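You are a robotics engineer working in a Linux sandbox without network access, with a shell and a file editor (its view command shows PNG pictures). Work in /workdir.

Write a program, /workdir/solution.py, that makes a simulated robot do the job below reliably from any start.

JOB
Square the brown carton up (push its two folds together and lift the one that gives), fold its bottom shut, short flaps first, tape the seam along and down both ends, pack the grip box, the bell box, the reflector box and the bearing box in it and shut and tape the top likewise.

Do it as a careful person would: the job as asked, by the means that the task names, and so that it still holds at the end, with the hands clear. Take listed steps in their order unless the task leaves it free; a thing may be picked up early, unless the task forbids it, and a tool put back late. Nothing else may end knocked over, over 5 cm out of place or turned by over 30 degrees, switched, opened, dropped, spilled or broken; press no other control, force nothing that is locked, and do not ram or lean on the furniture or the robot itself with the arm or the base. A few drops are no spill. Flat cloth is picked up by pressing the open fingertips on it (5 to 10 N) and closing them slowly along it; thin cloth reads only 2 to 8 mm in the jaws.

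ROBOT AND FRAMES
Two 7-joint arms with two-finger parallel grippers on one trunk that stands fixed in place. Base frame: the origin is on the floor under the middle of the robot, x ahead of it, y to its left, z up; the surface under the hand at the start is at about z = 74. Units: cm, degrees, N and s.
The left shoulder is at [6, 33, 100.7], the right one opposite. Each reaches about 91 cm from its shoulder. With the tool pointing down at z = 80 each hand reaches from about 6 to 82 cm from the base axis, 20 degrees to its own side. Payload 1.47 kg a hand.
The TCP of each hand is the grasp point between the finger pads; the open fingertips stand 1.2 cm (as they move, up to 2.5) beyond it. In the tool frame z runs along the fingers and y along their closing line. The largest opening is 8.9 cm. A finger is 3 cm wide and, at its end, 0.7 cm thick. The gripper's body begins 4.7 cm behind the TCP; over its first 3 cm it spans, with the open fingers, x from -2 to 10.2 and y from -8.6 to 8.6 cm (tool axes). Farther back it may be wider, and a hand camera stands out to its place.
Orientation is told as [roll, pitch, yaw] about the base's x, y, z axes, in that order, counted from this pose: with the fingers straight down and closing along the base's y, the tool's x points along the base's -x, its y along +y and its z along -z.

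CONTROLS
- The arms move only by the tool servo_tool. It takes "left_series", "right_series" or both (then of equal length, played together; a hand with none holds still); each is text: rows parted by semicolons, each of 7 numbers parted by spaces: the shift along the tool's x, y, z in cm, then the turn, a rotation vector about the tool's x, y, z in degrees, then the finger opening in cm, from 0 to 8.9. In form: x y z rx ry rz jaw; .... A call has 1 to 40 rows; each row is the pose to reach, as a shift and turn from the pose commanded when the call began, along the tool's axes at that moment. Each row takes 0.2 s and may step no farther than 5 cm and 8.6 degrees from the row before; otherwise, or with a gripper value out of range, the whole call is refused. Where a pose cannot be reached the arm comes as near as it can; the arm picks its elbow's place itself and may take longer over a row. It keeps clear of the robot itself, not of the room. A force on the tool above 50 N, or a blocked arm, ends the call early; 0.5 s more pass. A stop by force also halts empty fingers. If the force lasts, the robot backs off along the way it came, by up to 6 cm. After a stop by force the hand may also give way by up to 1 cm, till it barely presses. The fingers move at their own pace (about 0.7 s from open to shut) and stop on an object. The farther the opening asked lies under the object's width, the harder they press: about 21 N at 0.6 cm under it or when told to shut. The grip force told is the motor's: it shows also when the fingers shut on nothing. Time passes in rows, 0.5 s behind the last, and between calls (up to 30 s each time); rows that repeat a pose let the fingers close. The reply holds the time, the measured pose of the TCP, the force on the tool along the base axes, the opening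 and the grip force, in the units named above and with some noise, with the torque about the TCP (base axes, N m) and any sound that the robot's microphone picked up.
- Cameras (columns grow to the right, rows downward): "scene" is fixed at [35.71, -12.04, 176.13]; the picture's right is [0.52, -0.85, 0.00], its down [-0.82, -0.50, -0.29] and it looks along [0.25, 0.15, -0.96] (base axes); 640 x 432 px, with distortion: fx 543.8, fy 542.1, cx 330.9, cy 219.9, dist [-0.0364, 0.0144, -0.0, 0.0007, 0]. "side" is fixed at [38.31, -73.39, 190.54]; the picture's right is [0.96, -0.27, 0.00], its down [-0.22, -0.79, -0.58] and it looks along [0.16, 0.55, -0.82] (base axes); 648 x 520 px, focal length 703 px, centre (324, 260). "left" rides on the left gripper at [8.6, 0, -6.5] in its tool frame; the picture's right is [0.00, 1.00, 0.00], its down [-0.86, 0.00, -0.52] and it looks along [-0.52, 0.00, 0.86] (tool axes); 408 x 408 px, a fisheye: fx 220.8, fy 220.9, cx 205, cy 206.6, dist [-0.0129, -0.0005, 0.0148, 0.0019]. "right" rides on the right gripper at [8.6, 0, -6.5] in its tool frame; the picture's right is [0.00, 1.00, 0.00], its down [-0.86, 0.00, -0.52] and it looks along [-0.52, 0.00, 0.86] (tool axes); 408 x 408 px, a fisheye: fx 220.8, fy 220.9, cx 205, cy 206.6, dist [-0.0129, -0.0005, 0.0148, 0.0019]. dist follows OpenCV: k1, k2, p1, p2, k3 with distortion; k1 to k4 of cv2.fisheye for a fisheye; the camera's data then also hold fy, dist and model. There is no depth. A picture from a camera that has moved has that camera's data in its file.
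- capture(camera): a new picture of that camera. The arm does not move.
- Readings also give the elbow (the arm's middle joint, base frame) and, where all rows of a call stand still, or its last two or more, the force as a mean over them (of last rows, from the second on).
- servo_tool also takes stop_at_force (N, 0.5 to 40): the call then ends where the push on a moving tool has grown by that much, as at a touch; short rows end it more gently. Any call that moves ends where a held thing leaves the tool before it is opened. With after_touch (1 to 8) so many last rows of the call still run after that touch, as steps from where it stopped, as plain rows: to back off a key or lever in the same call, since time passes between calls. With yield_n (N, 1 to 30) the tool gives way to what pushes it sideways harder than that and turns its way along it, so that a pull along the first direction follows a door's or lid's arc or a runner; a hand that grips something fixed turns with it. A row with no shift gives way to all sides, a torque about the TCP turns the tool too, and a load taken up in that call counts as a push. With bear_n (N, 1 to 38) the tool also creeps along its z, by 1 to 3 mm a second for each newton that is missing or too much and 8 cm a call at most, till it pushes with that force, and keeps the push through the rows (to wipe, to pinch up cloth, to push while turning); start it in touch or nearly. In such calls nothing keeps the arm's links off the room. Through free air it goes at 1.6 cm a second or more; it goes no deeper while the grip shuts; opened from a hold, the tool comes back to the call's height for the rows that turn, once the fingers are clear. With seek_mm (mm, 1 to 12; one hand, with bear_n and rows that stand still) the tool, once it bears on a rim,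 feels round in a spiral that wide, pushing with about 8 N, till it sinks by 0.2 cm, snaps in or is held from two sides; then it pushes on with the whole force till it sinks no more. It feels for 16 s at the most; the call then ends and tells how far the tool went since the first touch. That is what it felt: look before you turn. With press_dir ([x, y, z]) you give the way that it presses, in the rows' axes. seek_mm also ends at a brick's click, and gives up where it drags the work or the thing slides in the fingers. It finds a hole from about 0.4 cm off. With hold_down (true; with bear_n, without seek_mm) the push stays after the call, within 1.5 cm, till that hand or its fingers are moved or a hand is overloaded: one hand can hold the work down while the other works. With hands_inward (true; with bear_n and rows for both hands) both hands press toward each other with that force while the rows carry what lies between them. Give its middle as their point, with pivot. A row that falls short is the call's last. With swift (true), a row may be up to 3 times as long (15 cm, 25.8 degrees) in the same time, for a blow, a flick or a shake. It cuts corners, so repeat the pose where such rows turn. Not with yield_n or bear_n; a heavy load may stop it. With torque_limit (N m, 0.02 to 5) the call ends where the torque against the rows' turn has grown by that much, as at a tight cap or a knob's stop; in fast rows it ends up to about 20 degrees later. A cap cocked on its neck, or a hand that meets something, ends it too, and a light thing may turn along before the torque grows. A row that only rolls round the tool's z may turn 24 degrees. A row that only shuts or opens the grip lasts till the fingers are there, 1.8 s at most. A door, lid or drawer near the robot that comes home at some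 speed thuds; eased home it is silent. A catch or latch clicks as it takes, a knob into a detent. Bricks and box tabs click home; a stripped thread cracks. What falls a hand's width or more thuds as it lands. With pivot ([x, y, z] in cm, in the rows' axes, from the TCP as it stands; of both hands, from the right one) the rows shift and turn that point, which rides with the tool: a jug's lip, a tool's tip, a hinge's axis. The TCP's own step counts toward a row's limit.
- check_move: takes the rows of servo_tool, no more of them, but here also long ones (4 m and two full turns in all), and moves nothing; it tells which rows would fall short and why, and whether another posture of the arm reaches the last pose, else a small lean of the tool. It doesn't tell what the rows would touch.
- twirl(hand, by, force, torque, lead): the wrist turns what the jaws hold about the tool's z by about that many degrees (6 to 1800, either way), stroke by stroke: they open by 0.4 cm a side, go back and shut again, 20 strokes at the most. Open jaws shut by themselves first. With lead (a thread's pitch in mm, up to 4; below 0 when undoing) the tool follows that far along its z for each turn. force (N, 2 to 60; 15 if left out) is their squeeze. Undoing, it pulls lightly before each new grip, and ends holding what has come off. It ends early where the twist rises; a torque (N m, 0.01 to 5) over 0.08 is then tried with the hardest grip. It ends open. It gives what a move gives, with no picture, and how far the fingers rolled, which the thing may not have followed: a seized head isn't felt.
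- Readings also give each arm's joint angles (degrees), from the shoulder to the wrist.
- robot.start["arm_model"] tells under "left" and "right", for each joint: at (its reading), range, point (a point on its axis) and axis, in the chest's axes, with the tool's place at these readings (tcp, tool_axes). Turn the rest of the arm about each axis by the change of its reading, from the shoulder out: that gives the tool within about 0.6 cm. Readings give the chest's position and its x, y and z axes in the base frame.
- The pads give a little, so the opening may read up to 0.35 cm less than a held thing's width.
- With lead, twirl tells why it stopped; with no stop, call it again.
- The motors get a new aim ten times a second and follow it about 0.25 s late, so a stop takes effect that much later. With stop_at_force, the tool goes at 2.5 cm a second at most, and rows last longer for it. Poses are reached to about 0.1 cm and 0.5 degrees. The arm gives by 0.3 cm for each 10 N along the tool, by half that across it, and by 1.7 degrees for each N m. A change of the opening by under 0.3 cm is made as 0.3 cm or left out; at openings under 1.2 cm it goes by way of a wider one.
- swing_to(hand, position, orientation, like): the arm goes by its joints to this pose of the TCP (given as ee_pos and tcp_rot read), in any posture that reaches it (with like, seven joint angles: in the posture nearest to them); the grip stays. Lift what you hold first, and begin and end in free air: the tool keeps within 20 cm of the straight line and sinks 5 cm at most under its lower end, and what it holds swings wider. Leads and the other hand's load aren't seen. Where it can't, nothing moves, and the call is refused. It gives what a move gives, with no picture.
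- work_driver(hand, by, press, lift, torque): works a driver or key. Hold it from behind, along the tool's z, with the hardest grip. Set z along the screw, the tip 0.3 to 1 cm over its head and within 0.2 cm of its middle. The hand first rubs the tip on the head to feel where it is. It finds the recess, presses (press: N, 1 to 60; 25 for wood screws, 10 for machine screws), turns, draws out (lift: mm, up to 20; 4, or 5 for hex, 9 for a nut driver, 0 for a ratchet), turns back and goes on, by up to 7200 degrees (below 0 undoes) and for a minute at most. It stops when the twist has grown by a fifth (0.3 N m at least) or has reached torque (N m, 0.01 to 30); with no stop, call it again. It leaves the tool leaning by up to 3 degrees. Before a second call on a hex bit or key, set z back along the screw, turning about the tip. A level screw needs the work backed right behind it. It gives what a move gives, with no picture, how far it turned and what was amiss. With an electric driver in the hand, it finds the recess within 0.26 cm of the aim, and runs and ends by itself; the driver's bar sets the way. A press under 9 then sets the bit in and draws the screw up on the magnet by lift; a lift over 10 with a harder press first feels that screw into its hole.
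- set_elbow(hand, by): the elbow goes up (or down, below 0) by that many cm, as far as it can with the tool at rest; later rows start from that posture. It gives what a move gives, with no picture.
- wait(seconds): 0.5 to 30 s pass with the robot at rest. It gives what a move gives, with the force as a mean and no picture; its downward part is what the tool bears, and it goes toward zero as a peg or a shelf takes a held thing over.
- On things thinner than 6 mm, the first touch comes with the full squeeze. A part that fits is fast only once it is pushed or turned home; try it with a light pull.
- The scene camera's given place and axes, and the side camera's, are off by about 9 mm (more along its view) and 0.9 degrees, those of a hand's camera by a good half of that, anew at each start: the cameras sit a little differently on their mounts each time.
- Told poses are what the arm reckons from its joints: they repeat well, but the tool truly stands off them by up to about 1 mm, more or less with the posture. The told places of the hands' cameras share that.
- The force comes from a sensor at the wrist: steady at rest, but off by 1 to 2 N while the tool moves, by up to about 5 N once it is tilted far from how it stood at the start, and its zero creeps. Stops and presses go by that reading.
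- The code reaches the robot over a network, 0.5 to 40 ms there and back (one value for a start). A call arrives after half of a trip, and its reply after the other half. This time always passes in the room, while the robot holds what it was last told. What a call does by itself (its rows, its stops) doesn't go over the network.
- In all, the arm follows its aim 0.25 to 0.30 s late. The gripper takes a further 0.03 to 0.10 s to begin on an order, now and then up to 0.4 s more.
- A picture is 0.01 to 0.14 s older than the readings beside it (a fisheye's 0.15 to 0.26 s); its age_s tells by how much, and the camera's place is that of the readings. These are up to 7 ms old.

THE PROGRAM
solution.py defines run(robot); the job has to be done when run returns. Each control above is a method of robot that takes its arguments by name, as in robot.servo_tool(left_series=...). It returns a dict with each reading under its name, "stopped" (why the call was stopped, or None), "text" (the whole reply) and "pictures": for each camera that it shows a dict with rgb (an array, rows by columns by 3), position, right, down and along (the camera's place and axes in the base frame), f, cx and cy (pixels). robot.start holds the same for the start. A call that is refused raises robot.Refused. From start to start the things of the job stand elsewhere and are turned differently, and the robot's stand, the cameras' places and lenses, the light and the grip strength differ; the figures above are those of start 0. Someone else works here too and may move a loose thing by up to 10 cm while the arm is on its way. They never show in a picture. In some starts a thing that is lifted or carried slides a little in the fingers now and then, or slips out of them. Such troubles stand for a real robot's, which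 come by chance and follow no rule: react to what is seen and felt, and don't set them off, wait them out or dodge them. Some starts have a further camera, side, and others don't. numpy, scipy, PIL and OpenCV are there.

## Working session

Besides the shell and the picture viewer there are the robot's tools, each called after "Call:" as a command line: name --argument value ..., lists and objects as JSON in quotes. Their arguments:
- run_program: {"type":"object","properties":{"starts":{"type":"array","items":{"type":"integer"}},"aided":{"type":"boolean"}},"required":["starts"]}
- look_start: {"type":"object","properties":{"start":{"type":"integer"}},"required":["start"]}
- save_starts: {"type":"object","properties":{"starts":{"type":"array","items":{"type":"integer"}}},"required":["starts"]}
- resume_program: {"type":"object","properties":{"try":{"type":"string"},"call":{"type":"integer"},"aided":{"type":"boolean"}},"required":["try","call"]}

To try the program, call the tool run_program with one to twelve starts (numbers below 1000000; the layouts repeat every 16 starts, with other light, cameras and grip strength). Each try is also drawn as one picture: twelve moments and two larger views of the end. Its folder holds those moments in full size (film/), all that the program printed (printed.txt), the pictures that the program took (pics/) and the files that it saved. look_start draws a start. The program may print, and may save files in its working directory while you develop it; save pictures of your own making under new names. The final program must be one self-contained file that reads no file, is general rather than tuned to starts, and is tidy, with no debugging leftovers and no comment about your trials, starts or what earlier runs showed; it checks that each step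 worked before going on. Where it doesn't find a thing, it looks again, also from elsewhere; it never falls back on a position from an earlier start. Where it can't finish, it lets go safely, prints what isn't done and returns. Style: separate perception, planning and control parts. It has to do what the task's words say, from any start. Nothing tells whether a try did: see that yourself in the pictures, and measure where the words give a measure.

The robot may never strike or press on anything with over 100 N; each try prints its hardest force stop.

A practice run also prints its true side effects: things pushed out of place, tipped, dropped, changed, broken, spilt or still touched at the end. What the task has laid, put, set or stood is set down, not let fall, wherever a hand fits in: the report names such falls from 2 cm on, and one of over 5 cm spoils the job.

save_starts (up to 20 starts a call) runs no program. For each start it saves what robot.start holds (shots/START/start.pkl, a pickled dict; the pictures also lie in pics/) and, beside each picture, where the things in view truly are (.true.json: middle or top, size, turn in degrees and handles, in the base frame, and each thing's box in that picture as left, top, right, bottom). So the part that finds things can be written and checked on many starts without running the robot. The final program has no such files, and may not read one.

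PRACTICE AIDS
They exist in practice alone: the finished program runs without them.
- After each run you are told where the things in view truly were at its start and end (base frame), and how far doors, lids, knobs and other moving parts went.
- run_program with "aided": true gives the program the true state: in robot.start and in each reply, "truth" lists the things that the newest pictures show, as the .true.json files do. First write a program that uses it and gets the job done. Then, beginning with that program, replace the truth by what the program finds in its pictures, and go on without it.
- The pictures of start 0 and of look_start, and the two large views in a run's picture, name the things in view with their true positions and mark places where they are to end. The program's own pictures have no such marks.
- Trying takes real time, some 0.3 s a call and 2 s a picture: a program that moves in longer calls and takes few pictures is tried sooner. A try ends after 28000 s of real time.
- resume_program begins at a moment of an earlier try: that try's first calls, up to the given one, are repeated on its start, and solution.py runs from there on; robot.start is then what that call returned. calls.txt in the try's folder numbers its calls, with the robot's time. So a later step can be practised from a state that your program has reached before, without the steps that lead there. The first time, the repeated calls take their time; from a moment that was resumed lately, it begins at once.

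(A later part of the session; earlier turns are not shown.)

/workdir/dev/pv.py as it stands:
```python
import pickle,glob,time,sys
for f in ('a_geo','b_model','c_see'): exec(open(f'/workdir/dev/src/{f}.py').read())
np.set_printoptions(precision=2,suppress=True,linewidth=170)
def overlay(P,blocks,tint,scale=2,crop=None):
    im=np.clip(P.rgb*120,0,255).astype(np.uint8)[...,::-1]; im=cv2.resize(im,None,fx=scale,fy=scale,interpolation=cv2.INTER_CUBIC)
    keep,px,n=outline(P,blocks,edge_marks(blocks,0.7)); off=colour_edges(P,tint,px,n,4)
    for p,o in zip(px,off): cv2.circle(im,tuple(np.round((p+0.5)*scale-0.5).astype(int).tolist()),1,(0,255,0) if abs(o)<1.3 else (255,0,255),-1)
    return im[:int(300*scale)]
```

```bash
cd /workdir/dev/src; cat e_plan.py
```

```text
# ======================================================================================
# Planning: the hands' paths for each step
# ======================================================================================
# A plan maps the names of its stages to the poses of each hand in that stage. It is drawn up in the frame
# of the thing that is worked on. A carton's x runs along its long walls, to the end that the left hand takes.

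def finger_length(jaw):
    """How far the fingertips stand beyond the TCP."""
    return math.sqrt(5.5 ** 2 - (jaw / 2 - 0.85) ** 2) - 2.95


def hand_points(jaw):
    """Points on the outside of a hand, in its tool frame."""
    tip, half = finger_length(jaw), jaw / 2
    link = [np.interp(jaw, (0, 5, 8.9), values) for values in ((5.1, 7.2, 8.4), (-3.7, -5.1, -6.8))]
    side = [(x, half + y, tip + z) for x in (-1.5, 1.5) for y, z in ((0.7, 0), (1.3, -1.2), (1.3, -4.3))]
    side += [(-0.8, *link), (0.8, *link), (-2, 4.7, -4.7), (3.3, 4.7, -4.7), (-3.2, 4.5, -12), (3.7, 4.5, -12),
             (-5.6, 1.6, -8), (-5.6, 1.6, -12), (9.3, 1.3, -6.5), (11, 1.3, -8.3), (-3, 3, -18), (3, 3, -18),
             (-4, 4, -25), (4, 4, -25)]
    return np.vstack([side, np.multiply(side, [1, -1, 1])])


def touching(point, normal, R, jaw=0.0):
    """The pose in which the fingertips, centred over point, just touch the plane with that normal."""
    stand_off = 1.5 * abs(R[:, 0] @ normal) + (jaw / 2 + 0.65) * abs(R[:, 1] @ normal)
    return Pose(point + stand_off * normal - finger_length(jaw) * R[:, 2], R, jaw)


def leaning(toward, lean, camera):
    """Tool axes with the fingers down, the wrist leaning toward one side and the camera on another."""
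    return axes_from(-Z * cos(lean) - toward * sin(lean), camera)


def both(pose_of, values):
    """A stage with pose_of(hand, *value) for each hand and value."""
    return {hand: [pose_of(hand, *value) for value in values] for hand in HANDS}


def plan_at(spot, plan):
    return {name: {hand: [spot.pose(pose) for pose in poses] for hand, poses in stage.items()}
            for name, stage in plan.items()}


def paths_of(plan):
    paths = {}
    for stage in plan.values():
        for hand, poses in stage.items():
            paths.setdefault(hand, []).extend(poses)
    return paths


def slide_plan(start, goal, shoulders, leans):
    """Two fingertips press on the flat carton and slide it from one spot to another (in the base frame)."""
    def pose(hand, share, up):
        toward = unit(level(shoulders[hand] - start.centre))
        R = leaning(toward, leans[hand], Z - toward)
        return touching(start.toward(goal, share).point(vec(9 * SIDE[hand], 0, TABLE + 2 * CARD + up)), Z, R)

    return {'over': both(pose, [(0, 9)]), 'near': both(pose, [(0, 1.5)]), 'press': both(pose, [(0, -0.5)]),
            'slide': both(pose, [(k, 0) for k in np.linspace(0, 1, 13)]), 'away': both(pose, [(1, 9)])}


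def stop_pose(fold, corner, push=0.0):
    """The left fingers as a stop at the carton's low fold; they lean away as the wall rises."""
    lean = np.interp(corner, (30, 95), (4, 45))
    R = leaning(X, lean, -Y)
    edge = vec(fold + CARD * sin(min(corner, 90)) - push, 0, TABLE + 0.12 + 1.3 * sin(lean))
    return Pose(edge + 0.65 * (X * cos(lean) - Z * sin(lean)) - finger_length(0) * R[:, 2], R, 0.0)


def high_fold(fold, corner):
    return vec(fold - LONG - SHORT * cos(corner) - CARD * sin(corner), 0, TABLE + CARD + SHORT * sin(corner))


def lift_pose(fold, corner, push=0.0):
    """The right fingers against the fold that rises."""
    R = leaning(-X, 4, -Y)
    edge = high_fold(fold, corner) + X * (push + 1.3 * min(cos(corner), 0)) - Z * np.interp(corner, (2, 40), (0.65, 1.3))
    return Pose(edge - 0.65 * X - finger_length(0) * R[:, 2], R, 0.0)


def cradle_pose(fold, corner, down=0.0, inward=0.0):
    """The right fingers astride the fold that rises, so that they can take it on past square."""
    jaw, lean = 5.0, np.interp(corner, (100, 150), (25, 8))
    R = leaning(-X, lean, -Y)
    over = jaw / cos(lean) if corner < 90 - lean else jaw * (cos(lean) + sin(lean) * cos(corner) / sin(corner))
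    tip = high_fold(fold, corner) + X * (max(over, 3.0) + inward) + Z * (CARD - down)
    return Pose(tip - jaw / 2 * (X * cos(lean) + Z * sin(lean)) - finger_length(jaw) * R[:, 2], R, jaw)


OPENING_SHIFT = 11.0


def opening_plan():
    """Pushes the flat carton's folds together and lifts the right one, while both move to the right."""
    def pose(hand, corner, push, up=0.0):
        fold = FOLD - OPENING_SHIFT * (1 - cos(min(corner, 90)))
        return shifted((stop_pose if hand == 'left' else lift_pose)(fold, corner, push), up * Z)

    def arc(corners):
        return both(pose, [(c, np.interp(c, (8, 15, 25, 70), (1.8, 0.6, 0.2, 0))) for c in corners])

    back = [lift_pose(FOLD - OPENING_SHIFT, corner) for corner in steps(100, 30, 7)]
    return {'over': both(pose, [(2, -1.3, 11)]), 'near': both(pose, [(2, -1.3, 2)]), 'down': both(pose, [(2, -1.3)]),
            'push': arc([2]), 'give': arc(steps(2, 20, 0.75)), 'raise': arc(steps(20, 100, 4)),
            'ease': {'right': back},
            'away': {'left': [shifted(pose('left', 100, -2), 10 * Z)], 'right': [shifted(back[-1], 9 * Z - 2 * X)]}}


def overbend_plan(fold, corner):
    """Bends the half open carton well past square, so that it springs back to square."""
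    def pose(hand, angle):
        down = np.interp(angle, (50, 95, 110, 135), (0, 0.5, 0.5, 0.3))
        return stop_pose(fold, angle) if hand == 'left' else cradle_pose(fold, angle, down)

    def beside(gap, up):
        return {'left': [shifted(stop_pose(fold, corner, -gap), up * Z)],
                'right': [cradle_pose(fold, corner, -up, -gap)]}

    last = cradle_pose(fold, 88, -0.2)
    return {'over': beside(1.5, 10), 'near': beside(1.5, 3), 'down': beside(1, 0),
            'raise': both(pose, [(c,) for c in [corner, *steps(corner, 95, 4)]]),
            'leave': {'left': [shifted(pose('left', 95), shift) for shift in (vec(3, 0, 2), vec(9, 0, 16))]},
            'bend': {'right': [pose('right', c) for c in steps(95, 136, 4)]},
            'ease': {'right': [cradle_pose(fold, c, -0.2) for c in steps(132, 88, 4)]},
            'away': {'right': [shifted(last, 8 * Z - 4 * X)]}}


def tumble_plan(blocks, attitude, out, half, turn, tilt, first, camera):
    """Both hands squeeze two opposite walls and turn the carton a quarter round about the line between them.

    out is the left wall's normal. The hands stand tilt degrees off it, at first toward the direction that
    lies first degrees round from straight up.
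    """
    def pose(hand, share, gap, up):
        normal, lean = out * SIDE[hand], rot(out, first + share * turn) @ Z
        R = axes_from(-normal * cos(tilt) - lean * sin(tilt), camera * lean)
        height = rest_height(blocks, rot(out, share * turn) @ attitude) + up
        return Pose(height * Z + normal * (half + gap) - finger_length(5) * R[:, 2] - 1.5 * camera * R[:, 0], R, 5.0)

    return {'over': both(pose, [(0, 3, 10)]), 'near': both(pose, [(0, 2, 0)]),
            'squeeze': both(pose, [(0, -0.6, 0)]),
            'turn': both(pose, [(k, -0.6, 1.0) for k in np.linspace(0, 1, 19)]),
            'lower': both(pose, [(1, -0.6, 0)]), 'loose': both(pose, [(1, 2, 0)]), 'away': both(pose, [(1, 4, 10)])}


def stand_up_plans():
    return [tumble_plan(carton_blocks(90), rot(X, 90), X, LONG / 2 + CARD, turn, tilt, first * turn, camera)
            for turn in [90] for tilt in (35, 45) for first in (-0.5, -0.3) for camera in (-1, 1)]


def flip_plans(done, turn):
    """A quarter turn for the carton whose shut bottom is up, or has been turned by done degrees from there."""
    return [tumble_plan(carton_blocks(90, (90,) * 4), rot(-Y, done), -Y, SHORT / 2 + CARD, turn, tilt, first * turn,
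                        camera) for tilt in (35, 45) for first in (-0.5, -0.65) for camera in (-1, 1)]


def flap_pose(hinge, out, R, angle, radius=4.8, gap=0.0, inside=False):
    """Closed fingertips on a flap that has turned inward by angle about its hinge."""
    normal = (out * cos(angle) + Z * sin(angle)) * (-1 if inside else 1)
    return touching(hinge + (Z * cos(angle) - out * sin(angle)) * radius + normal * (CARD / 2 + gap), normal, R)


def folding_plan(pose, start, end, back):
    """Both hands take their flaps from start to end and let them come back; pose(hand, angle, radius, gap)."""
    ease = both(pose, [(angle,) for angle in steps(end, back, 8)])
    return {'over': both(pose, [(start, 11, 2.5)]), 'near': both(pose, [(start, 4.8, 1.8)]),
            'fold': both(pose, [(angle,) for angle in steps(start - 15, end, 5)]), 'ease': ease,
            'away': {hand: [shifted(poses[-1], 8 * Z)] for hand, poses in ease.items()}}


def short_flap_plans(middle, flared):
    """Bends the short flaps far in, so that they rest level. With flared long flaps the hands may lean aside."""
    def plan(leans, asides, cameras):
        def pose(hand, angle, *more):
            out = X * SIDE[hand]
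            R = rot(X, asides * SIDE[hand]) @ leaning(out, np.interp(angle, (0, 90), leans[hand]), cameras[hand] * out)
            return flap_pose(out * (LONG + CARD) / 2 + Z * (middle + SHORT_HINGE), out, R, angle, *more)
        return folding_plan(pose, 0, 147, 70)

    outward, one_way = dict.fromkeys(HANDS, 1), {'left': -1, 'right': 1}
    even = [plan(dict.fromkeys(HANDS, leans), 0, outward) for leans in ((25, 25), (10, 25))]
    aside = [plan(dict.fromkeys(HANDS, leans), 20, outward) for leans in ((0, 18), (-10, 14))]
    return even + aside if flared else even + [plan({'left': (40, 40), 'right': (-10, 0)}, 0, one_way)]


def long_hinge(hand, middle):
    out = -Y * SIDE[hand]
    return out * (SHORT + CARD) / 2 + Z * (middle + LONG_HINGE), out


def long_flap_plans(middle, start):
    def plan(toward):
        def pose(hand, *more):
            hinge, out = long_hinge(hand, middle)
            return flap_pose(hinge, out, axes_from(-Z - 0.9 * out - toward[hand] * X, -X), *more)
        return folding_plan(pose, start, 95, 35)

    return [plan({'left': left, 'right': right}) for left, right in ((0, 0), (0.45, 0), (0.3, 0.3))]


def flare_plans(middle):
    """Bends the long flaps outward, which gives a hand room inside the carton."""
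    def plan(toward):
        def pose(hand, angle, radius=5.5, gap=0.0):
            hinge, out = long_hinge(hand, middle)
            return flap_pose(hinge, out, axes_from(-Z - 0.5 * out - toward[hand] * X, -X), angle, radius, gap, True)
        ease = both(pose, [(angle,) for angle in steps(-105, -35, 8)])
        return {'over': both(pose, [(0, 11, 1.2)]), 'near': both(pose, [(0, 5.5, 1.0)]),
                'fold': both(pose, [(angle,) for angle in steps(5, -105, 5)]), 'ease': ease,
                'away': {hand: [shifted(poses[-1], 8 * Z)] for hand, poses in ease.items()}}

    return [plan({'left': left, 'right': right}) for left, right in ((0, 0), (0.4, 0), (0.3, 0.3))]


def pinch_pose(middle, up=0.0, jaw=0.0):
    """The right hand's grip on the upright long flap on its side."""
    return Pose(vec(0, (SHORT + CARD) / 2, middle + LONG_HINGE + FLAP - 1.4 + up), axes_from(-Z, -X), jaw)


def pinch_plan(middle, way):
    """Takes the standing carton by a flap along these spots (in the base frame)."""
    return {'over': {'right': [way[0].pose(pinch_pose(middle, 7, 4.5))]},
            'down': {'right': [way[0].pose(pinch_pose(middle, 0, 4.5))]},
            'slide': {'right': [spot.pose(pinch_pose(middle)) for spot in way]},
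            'away': {'right': [way[-1].pose(pinch_pose(middle, up, 4.5)) for up in (0, 7)]}}


def hold_plans(top, along, bearings):
    """The left hand's open fingertips press both long flaps flat; its wrist leans toward one of the bearings."""
    def plan(toward):
        R = leaning(toward, 48, -toward)
        over, near, press = (touching(vec(along, 0, top + up), Z, R, 6.0) for up in (11, 5.5, -1.7))
        return {'over': {'left': [over]}, 'near': {'left': [near]}, 'press': {'left': [press]},
                'away': {'left': [shifted(near, toward * 4), shifted(over, toward * 10)]}}

    return [plan(heading(angle)) for angle in bearings]


def first_hold_plans(top):
    return hold_plans(top, 4.5, (-25, 0))


def second_hold_plans(top):
    return hold_plans(top, -3.0, (-65, -45, -85))


# The right hand takes the gun by the front of its handle and at a slant, which gives the pads most leverage.
GRASP = Pose(vec(4.6, 0, 3.1), axes_from(-Z, X) @ rot(Y, 25), 0.0)
GUN_POINTS = np.array([(x + r * cos(a), y + r * sin(a), z) for x, y, r in ((*HUB[:2], ROLL_RADIUS), (*ROLLER[:2], 1.2))
                       for a in range(0, 360, 45) for z in (0, GUN_HEIGHT)])
FIRST_PITCH = 72


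def holding(axes, point, place):
    """The hand's pose when the gun has these axes and this point of it is at that place."""
    return Pose(place + axes @ (GRASP.p - point), axes @ GRASP.R, 0.0)


def rolling_axes(pitch):
    """The gun's axes as it is drawn along x, its handle leading and pitch degrees up."""
    return axes_from(Y, -X * cos(pitch) - Z * sin(pitch))


def gun_plans():
    """Takes the gun and tips it up about the rim of its roller; held flat, it would twist out of the pads."""
    def plan(swivel, share):
        turn = turn_between(np.eye(3), rot(Z, 180 + swivel) @ rolling_axes(35))
        foot, tipping = level(ROLLER), []
        for k in np.linspace(0, share, 17):
            axes = turned(np.eye(3), k * turn)
            rise = ROLLER_RADIUS * math.hypot(*axes[2, :2]) - 0.2 * (k > 0)
            tipping.append(holding(axes, foot, foot + Z * (TABLE + rise)))
        grasp = tipping[0]._replace(jaw=5.0)
        return {'over': {'right': [shifted(grasp, -16 * grasp.R[:, 2])]},
                'near': {'right': [shifted(grasp, -5 * grasp.R[:, 2])]}, 'down': {'right': [grasp]},
                'tip': {'right': tipping}, 'away': {'right': [shifted(tipping[-1], 9 * Z - 3 * X)]}}

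    return [plan(swivel, share) for swivel, share in ((0, 0.75), (-15, 0.72), (15, 0.75), (-30, 0.68), (-45, 0.66),
                                                      (-30, 0.6))]


Station = namedtuple('Station', 'centre normal pitch push')


def tape_track(top, last_pitch):
    """The roller's stations up the far end, along the seam and down the near end, in three stretches.

    It pushes less on the ends, where more would prise the gun out of the jaws.
    """
    def station(along, height, angle, pitch, push):
        normal = vec(sin(angle), 0, cos(angle))
        return Station(vec(along, 0, top - 0.5 + height) + 1.8 * normal, normal, pitch, push)

    end = LONG / 2 - 0.25
    first = [station(-end, height, -90, FIRST_PITCH, 5.2) for height in np.linspace(-5, 0, 7)]
    first += [station(-end, 0, angle, FIRST_PITCH, 5.8) for angle in (-65, -40, -20)]
    first += [station(along, 0, 0, FIRST_PITCH, 7.5) for along in (-end, -8, -6, -4)]
    seam = [station(along, 0, 0, np.interp(along, (-4, 8), (FIRST_PITCH, last_pitch)), 6.5) for along in range(-2, 9, 2)]
    last = [station(end, 0, angle, last_pitch, 5.2) for angle in (0, 22, 45, 68)]
    last += [station(end, height, 90, last_pitch, 5.2) for height in np.linspace(0, -5, 7)]
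    return first, seam, last


def roller_pose(centre, pitch):
    return holding(rolling_axes(pitch), ROLLER, centre)


def tape_plans(top):
    def plan(last_pitch):
        track = sum(tape_track(top, last_pitch), [])
        start, end = track[0].centre - 1.5 * X, track[-1].centre + 1.5 * X
        beside = vec(0, 17, top + 6)
        return {'beside': {'right': [roller_pose(beside, last_pitch), roller_pose(beside, FIRST_PITCH)]},
                'near': {'right': [roller_pose(place, FIRST_PITCH) for place in (vec(start[0], 0, top + 8), start)]},
                'roll': {'right': [roller_pose(station.centre, station.pitch) for station in track]},
                'away': {'right': [roller_pose(place, last_pitch) for place in (end, vec(end[0], 0, top + 4))]
                         + [roller_pose(beside, 50)]}}

    return {pitch: plan(pitch) for pitch in (28, 34, 40)}


# Each box is set down near the middle, the only place where the hand fits in, and then pushed along to its place.
Slot = namedtuple('Slot', 'set_at push_to across')
SLOTS = {'grip box': Slot(2.0, 7.1, (0, 0.9, -0.9)), 'bearing box': Slot(-2.0, -7.1, (3.8,)),
         'reflector box': Slot(-2.0, -7.1, (-2.5,)), 'bell box': Slot(0.0, 0.0, (0, 2, -2))}
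CARTON_FLOOR = TABLE + 2 * CARD
Grip = namedtuple('Grip', 'tilt offset')
GRIPS = [Grip(tilt, offset) for tilt in (0, 8, 16, 24, 32, -8) for offset in (0, 0.9, -0.9)]


def box_pose(box, grip, floor, aside=0.0, jaw=0.0):
    """The hand on a box, in the box's frame: the jaws close along y and the fingers tilt toward x."""
    R = leaning(-X, grip.tilt, X)
    pads = vec(grip.offset, aside, floor + box.size[2] - 0.8)
    return Pose(pads - (finger_length(box.size[1]) - 0.9) * R[:, 2], R, jaw)


def pick_plan(box, grip, floor):
    down = box_pose(box, grip, floor, jaw=box.size[1] + 2.4)
    return {'over': {'left': [shifted(down, -12 * down.R[:, 2])]}, 'near': {'left': [shifted(down, 3.5 * Z)]},
            'down': {'left': [down]}, 'lift': {'left': [shifted(down._replace(jaw=0.0), 6 * Z)]}}


def put_plan(box, grip, across, side):
    """Sets a box down in the carton and pushes it to its place; side is the way that the box's x points along y."""
    slot, width = SLOTS[box.name], box.size[1]
    way = np.sign(slot.push_to)

    def pose(along, up, jaw):
        return Spot(along, across, 90 * side).pose(box_pose(box, grip, CARTON_FLOOR + up, jaw=jaw))

    behind, home = slot.set_at - way * (width / 2 + 1.9), slot.push_to - way * (width / 2 + 1.1)
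    stages = {'above': [pose(slot.set_at, 18.5, 0.0)], 'inside': [pose(slot.set_at, 1.5, 0.0)],
              'set': [pose(slot.set_at, -0.6, 0.0)], 'rise': [pose(slot.set_at, 3.2, width + 0.9)]}
    if way:
        stages.update(behind=[pose(slot.set_at, 3.2, 0.0), pose(behind, 3.2, 0.0)], lower=[pose(behind, 0.2, 0.0)],
                      push=[pose(home, 0.2, 0.0)], back=[pose(behind, 3.2, 0.0)])
    stages['away'] = [pose(0, 17, stages[list(stages)[-1]][-1].jaw)]
    return {name: {'left': poses} for name, poses in stages.items()}


def room_inside(plan, flare):
    """How near the left hand comes to the walls of the open carton and to its flaps, the long ones flared."""
    points = np.vstack([pose.p + hand_points(pose.jaw or 4.8) @ pose.R.T for name in ('set', 'rise')
                        for pose in plan[name]['left']])
    above = points[:, 2] - wall_middle(True) - LONG_HINGE
    beside = (SHORT / 2 - np.abs(points[:, 1]))
    beside = np.maximum(np.maximum(beside, beside * cos(flare) + above * sin(flare)), above - FLAP * cos(flare))
    return min(beside.min(), np.maximum(LONG / 2 - np.abs(points[:, 0]), above - FLAP).min())


def put_choices(box, flare):
    """The ways to put a box in, each as its grip, its plan and a cost for the lack of room."""
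    choices = [(grip, put_plan(box, grip, across, side)) for grip in GRIPS for across in SLOTS[box.name].across
               for side in (1, -1)]
    return [(grip, plan, 4 * math.exp(-room / 0.5) + abs(grip.tilt) / 60 + abs(grip.offset) / 4)
            for grip, plan in choices for room in [room_inside(plan, flare)] if room > 0]


# ======================================================================================
# Planning: where to work, and which way
# ======================================================================================

HERE = Spot(0, 0, 0)


class Planner:
    """Weighs plans by the arms' reach and by how near they come to other things."""

    def __init__(self, models, bench):
        self.models, self.bench = models, bench

    def crowding(self, points, spots, ignore=()):
        return 20 * np.exp(-self.bench.clearance(points, spots, ignore) / 0.7)

    def overhang(self, points, spots):
        reach = (np.exp(1j * np.radians(spots[:, 2:])) * (points[:, :2] @ [1, 1j])).real.min(1)
        return np.exp(np.minimum(self.bench.edge - spots[:, 0] - reach, 9))

    def cost(self, plan, spots, held=None, ignore=()):
        """The plan's cost at each of the spots; held are points that the hand carries, in its tool frame."""
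        spots = np.atleast_2d(np.asarray(spots, float))
        turns = Rotation.from_euler('z', spots[:, 2:], degrees=True).as_matrix()
        total = np.zeros(len(spots))
        for hand in HANDS:
            poses = [pose for stage in plan.values() for pose in stage.get(hand, [])[::-4]]
            if poses:
                places, pointing = (np.einsum('nij,mj->nmi', turns, part)
                                    for part in ([pose.p for pose in poses], [pose.R[:, 2] for pose in poses]))
                spare = self.models[hand].spare(places + level(spots)[:, None], pointing).min(1)
                points = [pose.p + part @ pose.R.T for pose in poses for part in (hand_points(pose.jaw), held)
                          if part is not None]
                total += 6 * np.exp(-np.maximum(spare, -12) / 1.2) + self.crowding(np.vstack(points), spots, ignore)
        return total

    def least(self, plans, spots, **more):
        """The cost of the best of the plans at each spot; the earlier ones are preferred."""
        return np.min([self.cost(plan, spots, **more) + 0.15 * i for i, plan in enumerate(plans)], 0)

    def choose(self, plans, spot, **more):
        """The best of the plans that the joints can follow, in the base frame."""
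        costs = [self.cost(plan, spot, **more)[0] + 0.15 * i for i, plan in enumerate(plans)]
        print('  costs', np.round(costs, 1))  #DEV
        for i in np.argsort(costs):
            plan = plan_at(spot, plans[i])
            if all(self.models[hand].follow(hand, path)[1] < 0.3 for hand, path in paths_of(plan).items()):
                return plan
            print('  no posture for', i)  #DEV
        raise Failed('it is out of reach')

    def _search(self, cost, low, high):
        """The spot of least cost within these bounds, by ever finer grids."""
        best, span = np.add(low, high) / 2, np.subtract(high, low) / 2
        for count in (13, 7):
            grid = np.stack(np.meshgrid(*[np.linspace(-1, 1, count)] * 3), -1).reshape(-1, 3)
            spots = np.clip(best + grid * span, low, high)
            best, span = spots[cost(spots).argmin()], span * 2 / (count - 1)
        return Spot(*best)

    def opening_spot(self, flat):
        """Where the flat carton is best squared, stood up and has its short flaps folded."""
        fold = FOLD - OPENING_SHIFT
        outline = rectangle(2 * FOLD, 2 * (LONG_HINGE + FLAP))
        opening, overbend, stand_ups = opening_plan(), overbend_plan(fold, 30), stand_up_plans()
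        shorts = short_flap_plans(wall_middle(False), False)[:2]

        def cost(spots):
            tube = spots + [(fold - LONG / 2) * heading(yaw) for yaw in spots[:, 2]]
            parts = [self.cost(opening, spots), self.cost(overbend, spots), self.least(stand_ups, tube),
                     self.least(shorts, tube), self.overhang(rectangle(LONG + 2, SHORT + 2), tube),
                     self.crowding(outline, spots),
                     np.max([self.crowding(outline, flat + k * (spots - flat)) for k in (0.25, 0.5, 0.75)], 0) / 4,
                     np.array([flat.apart(Spot(*spot)) for spot in spots]) / 10]
            self.parts = parts  #DEV
            return sum(parts)

        best = self._search(cost, (self.bench.edge + 7, flat.y - 12, 70), (self.bench.edge + 25, flat.y + 12, 130))
        stay, move = cost(np.array([flat, best]))
        print('opening spot', np.round([flat, best], 1).tolist(), np.round(self.parts, 1).T.tolist())  #DEV
        return flat if stay < move + 1.5 else best

    def work_spot(self, near):
        """Where the carton is best taped, turned over and packed."""
        held = (GUN_POINTS - GRASP.p) @ GRASP.R
        middles = wall_middle(False), wall_middle(True)
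        steps_there = [flip_plans(0, 90) + flip_plans(0, -90), flip_plans(90, 90) + flip_plans(-90, -90),
                       flare_plans(middles[1]), short_flap_plans(middles[1], True), long_flap_plans(middles[0], 0),
                       long_flap_plans(middles[1], -60), first_hold_plans(top_of(middles[0])),
                       second_hold_plans(top_of(middles[0]))]
        tapes = [list(tape_plans(top_of(middle)).values()) for middle in middles]
        puts = [put_choices(box, 50) for box in BOXES if box.name in ('grip box', 'bearing box')]

        def cost(spots):
            parts = [self.least(plans, spots) for plans in steps_there]
            parts += [self.least(plans, spots, held=held, ignore=['gun']) for plans in tapes]
            parts += [np.min([self.cost(plan, spots, ignore=self.bench.layers) + room for _, plan, room in choices], 0)
                      for choices in puts]
            parts += [self.overhang(rectangle(LONG + 3, SHORT + 3), spots), self.crowding(rectangle(LONG + 4, SHORT + 1), spots)]
            self.parts = parts  #DEV
            return sum(parts)

        best = self._search(cost, (self.bench.edge + 9, near.y - 12, 175), (self.bench.edge + 27, near.y + 18, 223))
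        cost(np.array([best])); print('work spot', np.round(best, 1), np.round(self.parts, 1).T.tolist())  #DEV
        return best

    def way(self, start, goal):
        """Spots by which the standing carton is slid and turned from start to goal, clear of other things."""
        shares = np.linspace(0, 1, 16)
        ways = [np.array([Spot(*start.toward(goal, k ** late)[:2], start.toward(goal, k).yaw) for k in shares])
                + np.sin(np.pi * shares)[:, None] * [0, aside, 0] for late in (1, 3, 0.4) for aside in (0, -3, 3)]
        outline = rectangle(LONG + 1, SHORT + 1)
        costs = [(self.crowding(outline, way) + self.overhang(outline, way)).sum() + 0.2 * i for i, way in enumerate(ways)]
        return [Spot(*spot) for spot in ways[np.argmin(costs)]]
```

```bash
cd /workdir/dev/src; cat f_rig.py s1.py; cat ../mk2.sh; cat /tmp/t1.py
```

```text
# ======================================================================================
# Control: moving the arms
# ======================================================================================

class Arms:
    """Moves the two hands through poses given in the base frame and keeps their latest readings."""

    def __init__(self, robot):
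        self.robot = robot
        self.state = start = robot.start
        self.model = {hand: ArmModel(start['arm_model'][hand], vec(*start['chest position']), start['chest axes'])
                      for hand in HANDS}
        self.aim = {hand: self.pose(hand) for hand in HANDS}
        self.sounds = []

    def pose(self, hand):
        R = Rotation.from_euler('xyz', self.state[hand + '_tcp_rot'], degrees=True).as_matrix() @ TOOL_DOWN
        return Pose(vec(*self.state[hand + '_ee_pos']), R, min(8.8, max(0.0, self.width(hand))))

    def width(self, hand):
        return self.state[hand + '_gripper_width']

    def force(self, hand):
        return vec(*self.state[hand + '_wrist_force'])

    def torque(self, hand):
        return vec(*self.state[hand + '_wrist_torque'])

    def _take(self, reply):
        self.state = reply
        for line in reply['text'].splitlines():
            if line.startswith('heard:'):
                self.sounds += [word.strip() for word in line[len('heard:'):].split(',')]

    def _call(self, rows, options):
        """One servo_tool call; a hand without rows is told to keep its aim, and so its push."""
        count = max(map(len, rows.values()))
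        series = {}
        for hand, start in self.aim.items():
            numbers = [(*(start.R.T @ (row.p - start.p)), *turn_between(start.R, row.R), row.jaw)
                       for row in rows.get(hand, [start] * count)]
            series[hand + '_series'] = '; '.join(' '.join(f'{v:.4f}' for v in row) for row in numbers)
        self._take(self.robot.servo_tool(**series, **options))
        short = [line for line in self.state['text'].splitlines() if 'out of reach' in line]
        why = self.state['stopped'] or (short[0] if short else None)
        for hand, path in rows.items():
            self.aim[hand] = self.pose(hand)._replace(jaw=path[-1].jaw) if why else path[-1]
        return why

    def move(self, stride=3.0, twist=7.0, rest=0, touch=None, **poses):
        """Moves each named hand in straight lines through its poses, then rests for some rows.

        With touch, it stops where the push has grown by so many newtons and returns True.
        """
        poses = {hand: [path] if isinstance(path, Pose) else list(path) for hand, path in poses.items()}
        rows = between(self.aim, poses, stride, twist)
        rows = {hand: path + path[-1:] * rest for hand, path in rows.items()}
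        for first in range(0, len(next(iter(rows.values()))), 40):
            why = self._call({hand: path[first:first + 40] for hand, path in rows.items()},
                             {'stop_at_force': touch} if touch else {})
            if why and touch and 'as much as was asked' in why:
                return True
            if why:
                raise Failed(why)
        return False

    def grip(self, **jaws):
        self.move(rest=3, **{hand: self.aim[hand]._replace(jaw=jaw) for hand, jaw in jaws.items()})

    def wait(self, seconds):
        """Lets time pass; both hands keep their push."""
        for rows in np.diff(np.r_[0, steps(0, seconds / 0.2, 40)]):
            self.move(rest=max(1, int(rows) - 1), **self.aim)

    def park(self, *hands, rise=0.0):
        self.move(4.5, 8, **{hand: [shifted(self.aim[hand], rise * Z), parked(hand, self.aim[hand])]
                             for hand in hands})

    def prepare(self, hand, path):
        """Turns a parked hand to the path's first orientation, in a posture that lasts through the path."""
        first = parked(hand, path[0])
        poses = between({hand: first}, {hand: [first] + list(path)}, 8, 20)[hand]
        joints = self.model[hand].posture(poses, self.state[hand + '_joint angles'])
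        if self.model[hand].debug[-1] > 7: print('POSTURE', hand, self.model[hand].debug)  #DEV
        angles = Rotation.from_matrix(first.R @ TOOL_DOWN.T).as_euler('xyz', degrees=True)
        try:
            self._take(self.robot.swing_to(hand=hand, position=first.p.round(3).tolist(),
                                           orientation=angles.round(3).tolist(), like=joints.round(1).tolist()))
        except self.robot.Refused as refusal:
            print('SWING REFUSED', refusal)  #DEV
            self.move(4.5, 8, **{hand: first})
        else:
            reached = first if not self.state['stopped'] else self.pose(hand)
            self.aim[hand] = reached._replace(jaw=self.aim[hand].jaw)
        if abs(self.aim[hand].jaw - first.jaw) > 0.01:
            self.grip(**{hand: first.jaw})
import pickle
def run(robot):
    arms=Arms(robot); out=[]
    def shot(h,tag):
        r=robot.capture(camera=h); out.append((tag,h,r['pictures'][h],arms.pose(h.replace('scene','left').replace('side','left'))[:],r.get('truth')))
    arms.park('left','right')
    P={'left':view_pose(vec(56,10,120),vec(62,8,74),X),'right':view_pose(vec(56,-36,120),vec(62,-36,74),X)}
    for h in HANDS: arms.prepare(h,[P[h]])
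    shot('scene','s')
    arms.move(rest=1,**P)
    for h in HANDS: shot(h,'over')
    T={t['name']:t for o in [robot.start['truth']]+[o[4] for o in out] for t in o}
    i=T['brown carton inside']; u=heading(i['yaw']+180); v=np.cross(u,Z)
    c=vec(*i['top'])+4.3*v-7*u; c[2]=74
    for h in HANDS:
        o='left' if h=='right' else 'right'
        arms.park(o)
        toward=unit(level(c-arms.model[h].points[0])); back=np.clip(np.linalg.norm(level(c-arms.model[h].points[0]))-56,0,30)
        V=[view_pose(c-toward*(back+b)+s*np.cross(Z,toward)+Z*z,c,rot(Z,a)@toward) for a,b,s,z in ((-65,6,8,30),(0,0,0,26),(65,10,-8,38))]
        for v in V:
            arms.move(4.5,8,rest=1,**{h:v}); shot(h,'cal')
    for o in out:
        o[2]['rgb']=np.asarray(o[2]['rgb'])
    print(c)
    pickle.dump((out,{k:v for k,v in robot.start.items() if k!='pictures'}),open('survey.pkl','wb'))
#!/bin/bash
cd /workdir/dev/src; cat "$@" > /workdir/solution.py; python -m py_compile /workdir/solution.py && echo ok
exec(open('/workdir/dev/pv.py').read())
for f in sorted(glob.glob('/workdir/runs/03[01]_*/survey.pkl')):
    out,st=pickle.load(open(f,'rb')); T={t['name']:t for o in [st['truth']]+[o[4] for o in out] for t in o}
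    i=T['brown carton inside']; u=heading(i['yaw']+180); v=np.cross(u,Z); c=vec(*i['top'])+4.3*v-7*u
    M={h:np.zeros(6) for h in HANDS}; P=[Picture(o[2],M[o[1]]) for o in out[1:]]
    t=time.time()
    fit=find_shape(P[:2],lambda x,y,a:lying_carton(x,y,a,2),CARTON_TINT,(62,-15),35,np.arange(0,180,5))
    print(f[14:25],'true',c[:2],bearing(u),'coarse',fit,round(time.time()-t,1))
    fit=fit_outline(P,lambda x,y,a:lying_carton(x,y,a,2),CARTON_TINT,fit.values,[3,3,10],list(M.values()))
    print('   err',fit.values-[*c[:2],bearing(u)],round(fit.share,2),M['left'],M['right'],round(time.time()-t,1))
    for b in BOXES:
        t0=T[b.name]; ft=find_shape(P[:1]+P[2:5],lambda x,y,a:box_blocks(b,x,y,a,74.4),b.tint,(62,10),35,np.arange(0,180,10),spacing=0.5)
        print('     ',b.name,ft and (np.r_[ft.values[:2]-t0['centre'][:2],wrap(ft.values[2]-t0['yaw'],90)],round(ft.share,2)),end='')
    t0=T['red tape gun']; ft=find_shape(P[1:2],gun_blocks,GUN_TINT,(60,-45),30,np.arange(-180,180,8),spacing=0.5)
    print('\n      gun',ft and (ft.values-[*t0['handles'][0][:2],t0['yaw']],round(ft.share,2)),round(time.time()-t,1))
```

```bash
cd /workdir/dev; cat ex.py | head -60; for f in e8 e9 e16 e17; do echo "#### $f"; cat $f.py; done; cat pv.py; cat src/s2.py
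```

```text
ARM0={'arm_model': {'left': {'at': [37.05, -22.57, -15.33, 120.74, -5.85, 81.17, -156.25], 'range': [[-175.0, 175.0], [-116.0, 118.0], [-175.0, 175.0], [-3.0, 181.0], [-175.0, 175.0], [-95.0, 178.0], [-175.0, 175.0]], 'point': [[6.0, 33.0, 0.0], [6.0, 33.0, 0.0], [-2.98, 39.78, 27.06], [1.59, 38.07, 29.0], [33.97, 24.68, 31.35], [33.97, 24.68, 31.35], [40.92, 21.62, 21.65]], 'axis': [[0.0, 0.0, -1.0], [0.6025, 0.7981, 0.0], [0.3064, -0.2313, -0.9234], [0.3863, 0.9168, -0.1015], [-0.9044, 0.3981, 0.1537], [0.4028, 0.9153, -0.0007], [0.0005, 0.0005, 1.0]], 'slides': [False, False, False, False, False, False, False], 'tcp': [40.91, 21.61, 6.67], 'tool_axes': [[-1.0, 0.0001, 0.0005], [0.0001, 1.0, -0.0005], [-0.0005, -0.0005, -1.0]]}, 'right': {'at': [82.71, -23.12, -49.83, 119.71, -17.97, 76.35, -140.35], 'range': [[-175.0, 175.0], [-116.0, 118.0], [-175.0, 175.0], [-3.0, 181.0], [-175.0, 175.0], [-95.0, 178.0], [-175.0, 175.0]], 'point': [[6.0, -33.0, 0.0], [6.0, -33.0, 0.0], [4.54, -44.41, 26.95], [8.92, -41.83, 28.28], [37.41, -21.33, 27.37], [37.41, -21.33, 27.37], [43.26, -16.48, 17.67]], 'axis': [[0.0, 0.0, 1.0], [-0.9919, 0.1268, 0.0], [-0.0498, -0.3895, 0.9197], [-0.5508, 0.7789, 0.3], [0.7484, 0.62, -0.2357], [-0.6379, 0.7701, 0.0001], [0.0001, 0.0002, -1.0]], 'slides': [False, False, False, False, False, False, False], 'tcp': [43.27, -16.48, 2.69], 'tool_axes': [[-1.0, 0.0002, -0.0001], [0.0002, 1.0, 0.0002], [0.0001, 0.0002, -1.0]]}}, 'chest position': [-0.0, 0.0, 100.69]}

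def kin_of(g):
    if not hasattr(g,'K'):
        st=g.robot.start if 'arm_model' in g.robot.start else ARM0
        g.K={h:ArmModel(st['arm_model'][h],vec(*st['chest position']),np.eye(3)) for h in HANDS}
    return g.K
def goto(g,h,p,R,then=(),tag=''):
    k=kin_of(g)[h]
    poses=[(np.asarray(p,float),R)]
    if then: poses+=g.line(h,list(then),8,20,start=poses[0])
    q,c=k.posture(poses,g.last[h+'_joint angles'])
    if c>6: print('POSTURE',h,round(c,1),k.debug)
    return g.swing(h,p,R,q,tag)
ROLLER=vec(19.3,3.6,0.3)
def gun_pose(c,theta,t=-X):
    th=math.radians(theta)
    R=tool_axes(np.cross(t,Z),x=-t*math.cos(th)-Z*math.sin(th))
    return np.asarray(c,float)-R@ROLLER,R
def roller(g):
    p,R=g.pose('right'); return p+R@ROLLER
def tip_rows(H,ex,frac=0.72,n=16):
    Ra=tool_axes(-Z,x=ex); _,Rb=gun_pose(H,35,-ex)
    foot=vec(ROLLER[0],ROLLER[1],3.2); P=H+Ra@foot
    w=Rot.from_matrix(Ra.T@Rb).as_rotvec(); rows=[]
    for s in np.linspace(0,frac,n+1)[1:]:
        R=Ra@Rot.from_rotvec(w*s).as_matrix()
        tilt=math.acos(-R[2,2])
        rows.append((P+Z*1.2*math.sin(tilt)-R@foot,R,0))
    return rows
DROOP=[5.8]
def gun_pose(c,theta,t=-X):
    th=math.radians(theta); Q=rot(Y,-DROOP[0])
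    R=tool_axes(np.cross(t,Z),x=-t*math.cos(th)-Z*math.sin(th))@Q.T
    return np.asarray(c,float)-R@(Q@vec(19.3,3.6,0)+vec(0,0,0.3)),R
def roller(g):
    p,R=g.pose('right'); return np.round(p+R@(rot(Y,-DROOP[0])@vec(19.3,3.6,0)+vec(0,0,0.3)),2)
def tiplen(w): return -2.95+math.sqrt(5.5**2-(w/2-0.85)**2)
def cs(d): return math.cos(math.radians(d)),math.sin(math.radians(d))
def lean_pose(u,lean):
    """fingers down, leaning so that they point along u; camera on the far side"""
    c,s=cs(lean); z=u*s-Z*c
    v=np.cross(u,Z); v=v if v[0]>0 else -v
    return tool_axes(z,x=v)
def ang(g):
    t=g.truth; c=t.get('brown carton inside')
    return f"LW={t['brown carton left wall']['now']:.0f} in={c and c['top']},{c and c['yaw']}"
def fr(g): return ' '.join(h[0]+str(r1(g.force(h))) for h in HANDS)
def stopper(A,u,phi,pre=0,up=0):
    lean=np.interp(phi,[0,30,95],[4,4,45])
    R=lean_pose(-u,lean); c,s=cs(lean)
    near=A+u*(0.35*cs(min(phi,90))[1]-pre)+Z*(0.12+1.3*s+up)
    return near+0.65*(u*c-Z*s)-2.48*R[:,2],R,0
LOC={'right wall':(-10,-7,0),'back wall':(-10,7,0),'left wall':(10,7,0)}
for nm,sv in (('bottom',-1),('top',1)):
    LOC[f'left {nm} flap']=(10.15,0,4.45*sv); LOC[f'right {nm} flap']=(-10.15,0,4.45*sv)
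    LOC[f'front {nm} flap']=(0,-7.15,4.85*sv); LOC[f'back {nm} flap']=(0,7.15,4.85*sv)
def true_pose(g,look=('scene','side')):
    """centre, U (to left wall), W (to back wall), V (to top)"""
#### e8
def run(robot):
    g = Rig(robot); g.verbose=False
    g.look('side','scene')
    A=vec(58.5,-13.4,74); u=Y.copy(); W=5.0
    def cradle(phi,down=0.0,side=0.0):
        beta=np.interp(phi,[30,100,150],[25,25,8]); cb,sb=cs(beta); c,s=cs(phi)
        R=lean_pose(u,beta)
        K=A-20*u+14*(-c*u+s*Z)+0.7*Z-0.35*s*u
        a=W/cb if phi<90-beta else W*cb+W*sb/s*c
        if phi>110: a=max(a,3.0)
        P=K+(a+side)*u-down*Z
        return P-W/2*(u*cb+Z*sb)-tiplen(W)*R[:,2],R,W
    g.via('left',[stopper(A,u,30)],step=1)
    g.via('right',[cradle(30,-4,-2),cradle(30,0,-1)],step=1.5)
    prev=30
    def go(a,down,both=True):
        nonlocal prev
        ks=np.linspace(prev,a,max(3,int(abs(a-prev)/4)))[1:]; prev=a
        P={'right':g.line('right',[cradle(p,down) for p in ks])}
        if both: P['left']=g.line('left',[stopper(A,u,p) for p in ks])
        g.play(P); print('arc',a,fr(g),ang(g),g.last['right_gripper_width'])
    go(35,0); go(50,0); go(70,0.1); go(85,0.3); go(95,0.5)
    p,R=g.cmd['left']; g.via('left',[(p-3*R[:,2]+u,),(p+vec(0,10,18),)],step=2); print(fr(g),ang(g))
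    go(110,0.5,False); go(130,0.3,False); go(150,0.2,False); go(165,0,False)
    g.look('side'); g.wait(1); print(fr(g),ang(g))
    for a in (150,135,120,105,90): go(a,-0.2,False)
    g.move('right',g.cmd['right'][0]+vec(0,-5,6)); g.look('side'); g.flaps()
    g.wait(20); g.look('side'); g.flaps()
#### e9
def run(robot):
    g = Rig(robot); g.verbose=False
    c,U,Wd,V=true_pose(g)
    U=unit(U*[1,1,0]); V=np.cross(U,Z)
    W=5.0; T=35
    def pair(c,Q,gap,az=-45):
        out={}
        d=Q@(Z*cs(az)[0]+V*cs(az)[1])
        for h,sg in (('left',1),('right',-1)):
            n=Q@U*sg
            out[h]=palm(c+n*(10.35+gap),n,d,T,W,-1)
        return out
    def play(seq,step=2.5,**o): 
        r=g.play({h:g.line(h,[q[h] for q in seq],step) for h in HANDS},**o)
        if r['stopped'] or 'out of reach' in r['text']: print('!!',r['text'][:300])
    I=np.eye(3)
    seq=[]
    c1=vec(57,-20,86.3)
    for s in np.linspace(0,1,19)[1:]:
        a=90*s; Q=rot(U,a); ca,sa=cs(a)
        low=7.35*ca+11.85*sa
        p=c+(c1-c)*s; p[2]=74+low+1.2
        seq.append(pair(p,Q,-0.5))
    g.both([(None,None,W)],[(None,None,W)])
    q=pair(c+10*Z,I,4)
    for h in HANDS: goto(g,h,*q[h][:2],then=[pair(c,I,0)[h]]+[s[h] for s in seq[2::3]])
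    play([pair(c,I,2)]); g.look('scene','side')
    play([pair(c,I,0)],0.4); print(fr(g))
    play([pair(c,I,-0.5)],0.2); print(fr(g))
    play([pair(c+1.2*Z,I,-0.5)]+seq); print(fr(g),g.last['left_joint angles'],g.last['right_joint angles'])
    true_pose(g); g.flaps()
    play([pair(p-1.2*Z,Q,-0.5)],0.2); print(fr(g))
    play([pair(p-1.2*Z,Q,2)],0.5); print(fr(g))
    play([pair(p+10*Z,Q,10)])
    c,U,Wd,V=true_pose(g); g.flaps()
    # turn by the near long flap
    U=unit(U*[1,1,0]); n=np.cross(Z,U)
    def pinch(c,a,up,jaw):
        Q=rot(Z,a); R=tool_axes(-Z,x=Q@U)
        return vec(c[0],c[1],0)+Q@n*7.18+Z*(96.3+up),R,jaw
    c2=vec(57,-20,0); A=75
    path=[pinch(c+(c2-c)*s,A*s,0,0) for s in np.linspace(0,1,14)[1:]]
    goto(g,'right',*pinch(c,0,6,4)[:2],then=path[::3])
    g.via('right',[pinch(c,0,0,4)],step=1.5); g.move('right',jaw=0); print(g.state('right'))
    g.via('right',path); print(g.state('right'))
    g.move('right',jaw=4); g.via('right',[pinch(c2,A,6,4)])
    true_pose(g); g.flaps()
#### e16
def run(robot):
    g = Rig(robot); g.verbose=False
    T=TP(g,vec(58.3,-20.58,85.9),unit(vec(-0.92,0.39,0))); gp,hold,rep=T.gp,T.hold,T.rep
    ex=rot(Z,-2)@X; ey=np.cross(Z,ex); H=vec(60.3,-51.5,77.1)-9.15*ex-1.5*ey+GEX*ex
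    Ga=tool_axes(-Z,x=ex); Ra=Ga@T.Q
    Gb=tool_axes(np.cross(-ex,Z),x=ex*cs(35)[0]-Z*cs(35)[1])
    foot=vec(T.RG[0],T.RG[1],3.1); P=H+Ga@foot
    w=Rot.from_matrix(Ga.T@Gb).as_rotvec(); rows=[]
    for s in np.linspace(0,0.75,17)[1:]:
        G=Ga@Rot.from_rotvec(w*s).as_matrix(); tilt=math.acos(-G[2,2])
        rows.append((P+Z*(1.2*math.sin(tilt)-0.2)-G@foot,G@T.Q,0))
    path=[(H-12*Ra[:,2],Ra),(H,Ra)]+rows[3::4]+[gp(-10,8,60),gp(-13.5,-4.5,88),gp(0,1.2,60)]
    enter(g,'right',path,5)
    g.via('right',[(H-12*Ra[:,2],Ra)],step=4)
    g.move('right',H,step=1.5); g.move('right',jaw=0); print(g.state('right'))
    g.look('right')
    chk(g.play({'right':rows})); print(g.state('right'))
    g.move('right',g.cmd['right'][0]+16*Z,step=1.5)
    chk(g.via('right',[gp(-10,8,50,-12),gp(-13.5,4,85)],step=2,turn=4))
    g.look('right','side','scene'); print(g.state('right'),g.last['right_joint angles'])
    p,R=g.pose('right'); t=g.truth['red tape gun']; G=R@T.Q.T
    print('centre in gun axes',G.T@(vec(*t['centre'])-p),'handle',G.T@(vec(*t['handles'][0])-p))
    enter(g,'left',[hold(3,8),hold(3,0)],5.5)
    chk(g.via('left',[hold(3,12),hold(3,4.5)],step=3))
    chk(g.via('left',[hold(3,-1.6)],step=0.5))
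    T.r([gp(-13.5,-5,85)]*3,step=1.5); T.zero()
    for a in (-11.2,-10.8,-10.5,-10.2,-9.9):
        T.r([gp(a,-5,85)]*3,step=0.5); rep('in %.1f'%a)
    for b in (-4.5,-4,-3.5,-3,-2.5,-2,-1.5,-1):
        T.r([gp(-9.9,b,85)]*2,step=0.5); rep('  up %.1f'%b)
    for a,b in ((-9.9,-0.4),(-9.9,0.2),(-9.9,0.6),(-9.7,0.85),(-9,0.9),(-3,0.9)):
        T.r([gp(a,b,85)]*2,step=0.5); rep('corner %.1f %.1f'%(a,b))
    T.l([hold(3,1),hold(12,6),park_pose('left',hold(0,0)[1])],step=2.5); rep('left off')
    for a,b,th in ((0,0.7,65),(4,0.4,50),(8.5,0.2,40)):
        T.r([gp(a,b,th)]*2,step=0.7,turn=3); rep('top %.1f %.1f %d'%(a,b,th))
    print(g.last['right_joint angles'])
    g.look('side','scene')
    for th in (40,30,20):
        p0,Rc=g.cmd['right']; p,R,_=gp(11.5,-3.5,th)
        d=Rc.T@(p-p0); w=Rot.from_matrix(Rc.T@R).as_rotvec(degrees=True)
        print(th,robot.check_move(right_series=' '.join(f'{v:.2f}' for v in (*d,*w,0)))['text'][:400])
#### e17
def run(robot):
    g = Rig(robot); g.verbose=False
    T=TP(g,vec(58.3,-20.58,85.9),unit(vec(-0.92,0.39,0))); gp,hold,rep=T.gp,T.hold,T.rep
    g.cmd['right']=gp(8.5,0.2,40)[:2]; g.jaw={'left':5.5,'right':0}
    T.F0=vec(-1.1,1.4,-4.0); T.T0=0*T.F0
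    D=unit(T.S*cs(20)[0]+T.U*cs(20)[1])
    def hold2(up):
        R=tool_axes(-Z*cs(45)[0]-D*cs(45)[1],x=-D)
        return tip_on(T.top-2*T.U+T.S*1+Z*up,Z,R,5.5)
    T.l([park_pose('left',hold2(0)[1]),hold2(10),hold2(2)],step=3); rep('over')
    T.l([hold2(-1.0)]*3,step=0.5); rep('held')
    for a,b,th in ((9.5,0.3,35),(10.2,0.3,30),(10.5,0.1,27),(10.7,-0.3,25),(10.75,-0.8,22),(10.8,-1.5,20),(10.8,-2.5,20),(10.8,-3.5,20),(10.8,-4.5,20),(10.8,-5.2,20)):
        T.r([gp(a,b,th)]*2,step=0.4,turn=2); rep('last %.1f %.1f %d'%(a,b,th))
    print(g.last['right_joint angles'])
    g.look('side','scene','left')
    T.r([gp(13,-5.2,22),gp(14,4,40)],step=1,turn=3); rep('off')
    g.look('side','scene')
    T.r([gp(6,10,50,-25)],step=2,turn=3); rep('away')
    T.l([hold2(6)],step=2)
    for e,nm in ((T.top+T.U*24+Z*14+T.S*3,'near'),):
        p,R=g.cam_at('left',e,T.top+T.U*9-Z*2,Z)
        T.l([(p+8*Z,R),(p,R)],step=3); g.look('left')
    g.look('side','scene')
import pickle,glob,time,sys
for f in ('a_geo','b_model','c_see'): exec(open(f'/workdir/dev/src/{f}.py').read())
np.set_printoptions(precision=2,suppress=True,linewidth=170)
def overlay(P,blocks,tint,scale=2,crop=None):
    im=np.clip(P.rgb*120,0,255).astype(np.uint8)[...,::-1]; im=cv2.resize(im,None,fx=scale,fy=scale,interpolation=cv2.INTER_CUBIC)
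    keep,px,n=outline(P,blocks,edge_marks(blocks,0.7)); off=colour_edges(P,tint,px,n,4)
    for p,o in zip(px,off): cv2.circle(im,tuple(np.round((p+0.5)*scale-0.5).astype(int).tolist()),1,(0,255,0) if abs(o)<1.3 else (255,0,255),-1)
    return im[:int(300*scale)]
def run(robot):
    arms=Arms(robot)
    arms.park('left','right')
    T=vec(48,-12,100)
    V=view_pose(vec(48,12,105),vec(48,-12,105),Z)
    arms.prepare('left',[V])
    A=Pose(T,axes_from(-Z,-Y),8.8)
    arms.prepare('right',[A])
    arms.move(rest=2,left=V,right=A)
    import pickle; out=[]
    for R,ws in ((axes_from(-Z,-Y),(8.8,6.2,5.0,0)),(axes_from(-Z,-X),(5.0,))):
        for w in ws:
            arms.move(rest=5,right=Pose(T,R,w))
            r=robot.capture(camera='left'); d=r['pictures']['left']; d['rgb']=np.asarray(d['rgb']); out.append((d,arms.pose('right')[:]))
    pickle.dump(out,open('hand.pkl','wb'))
```

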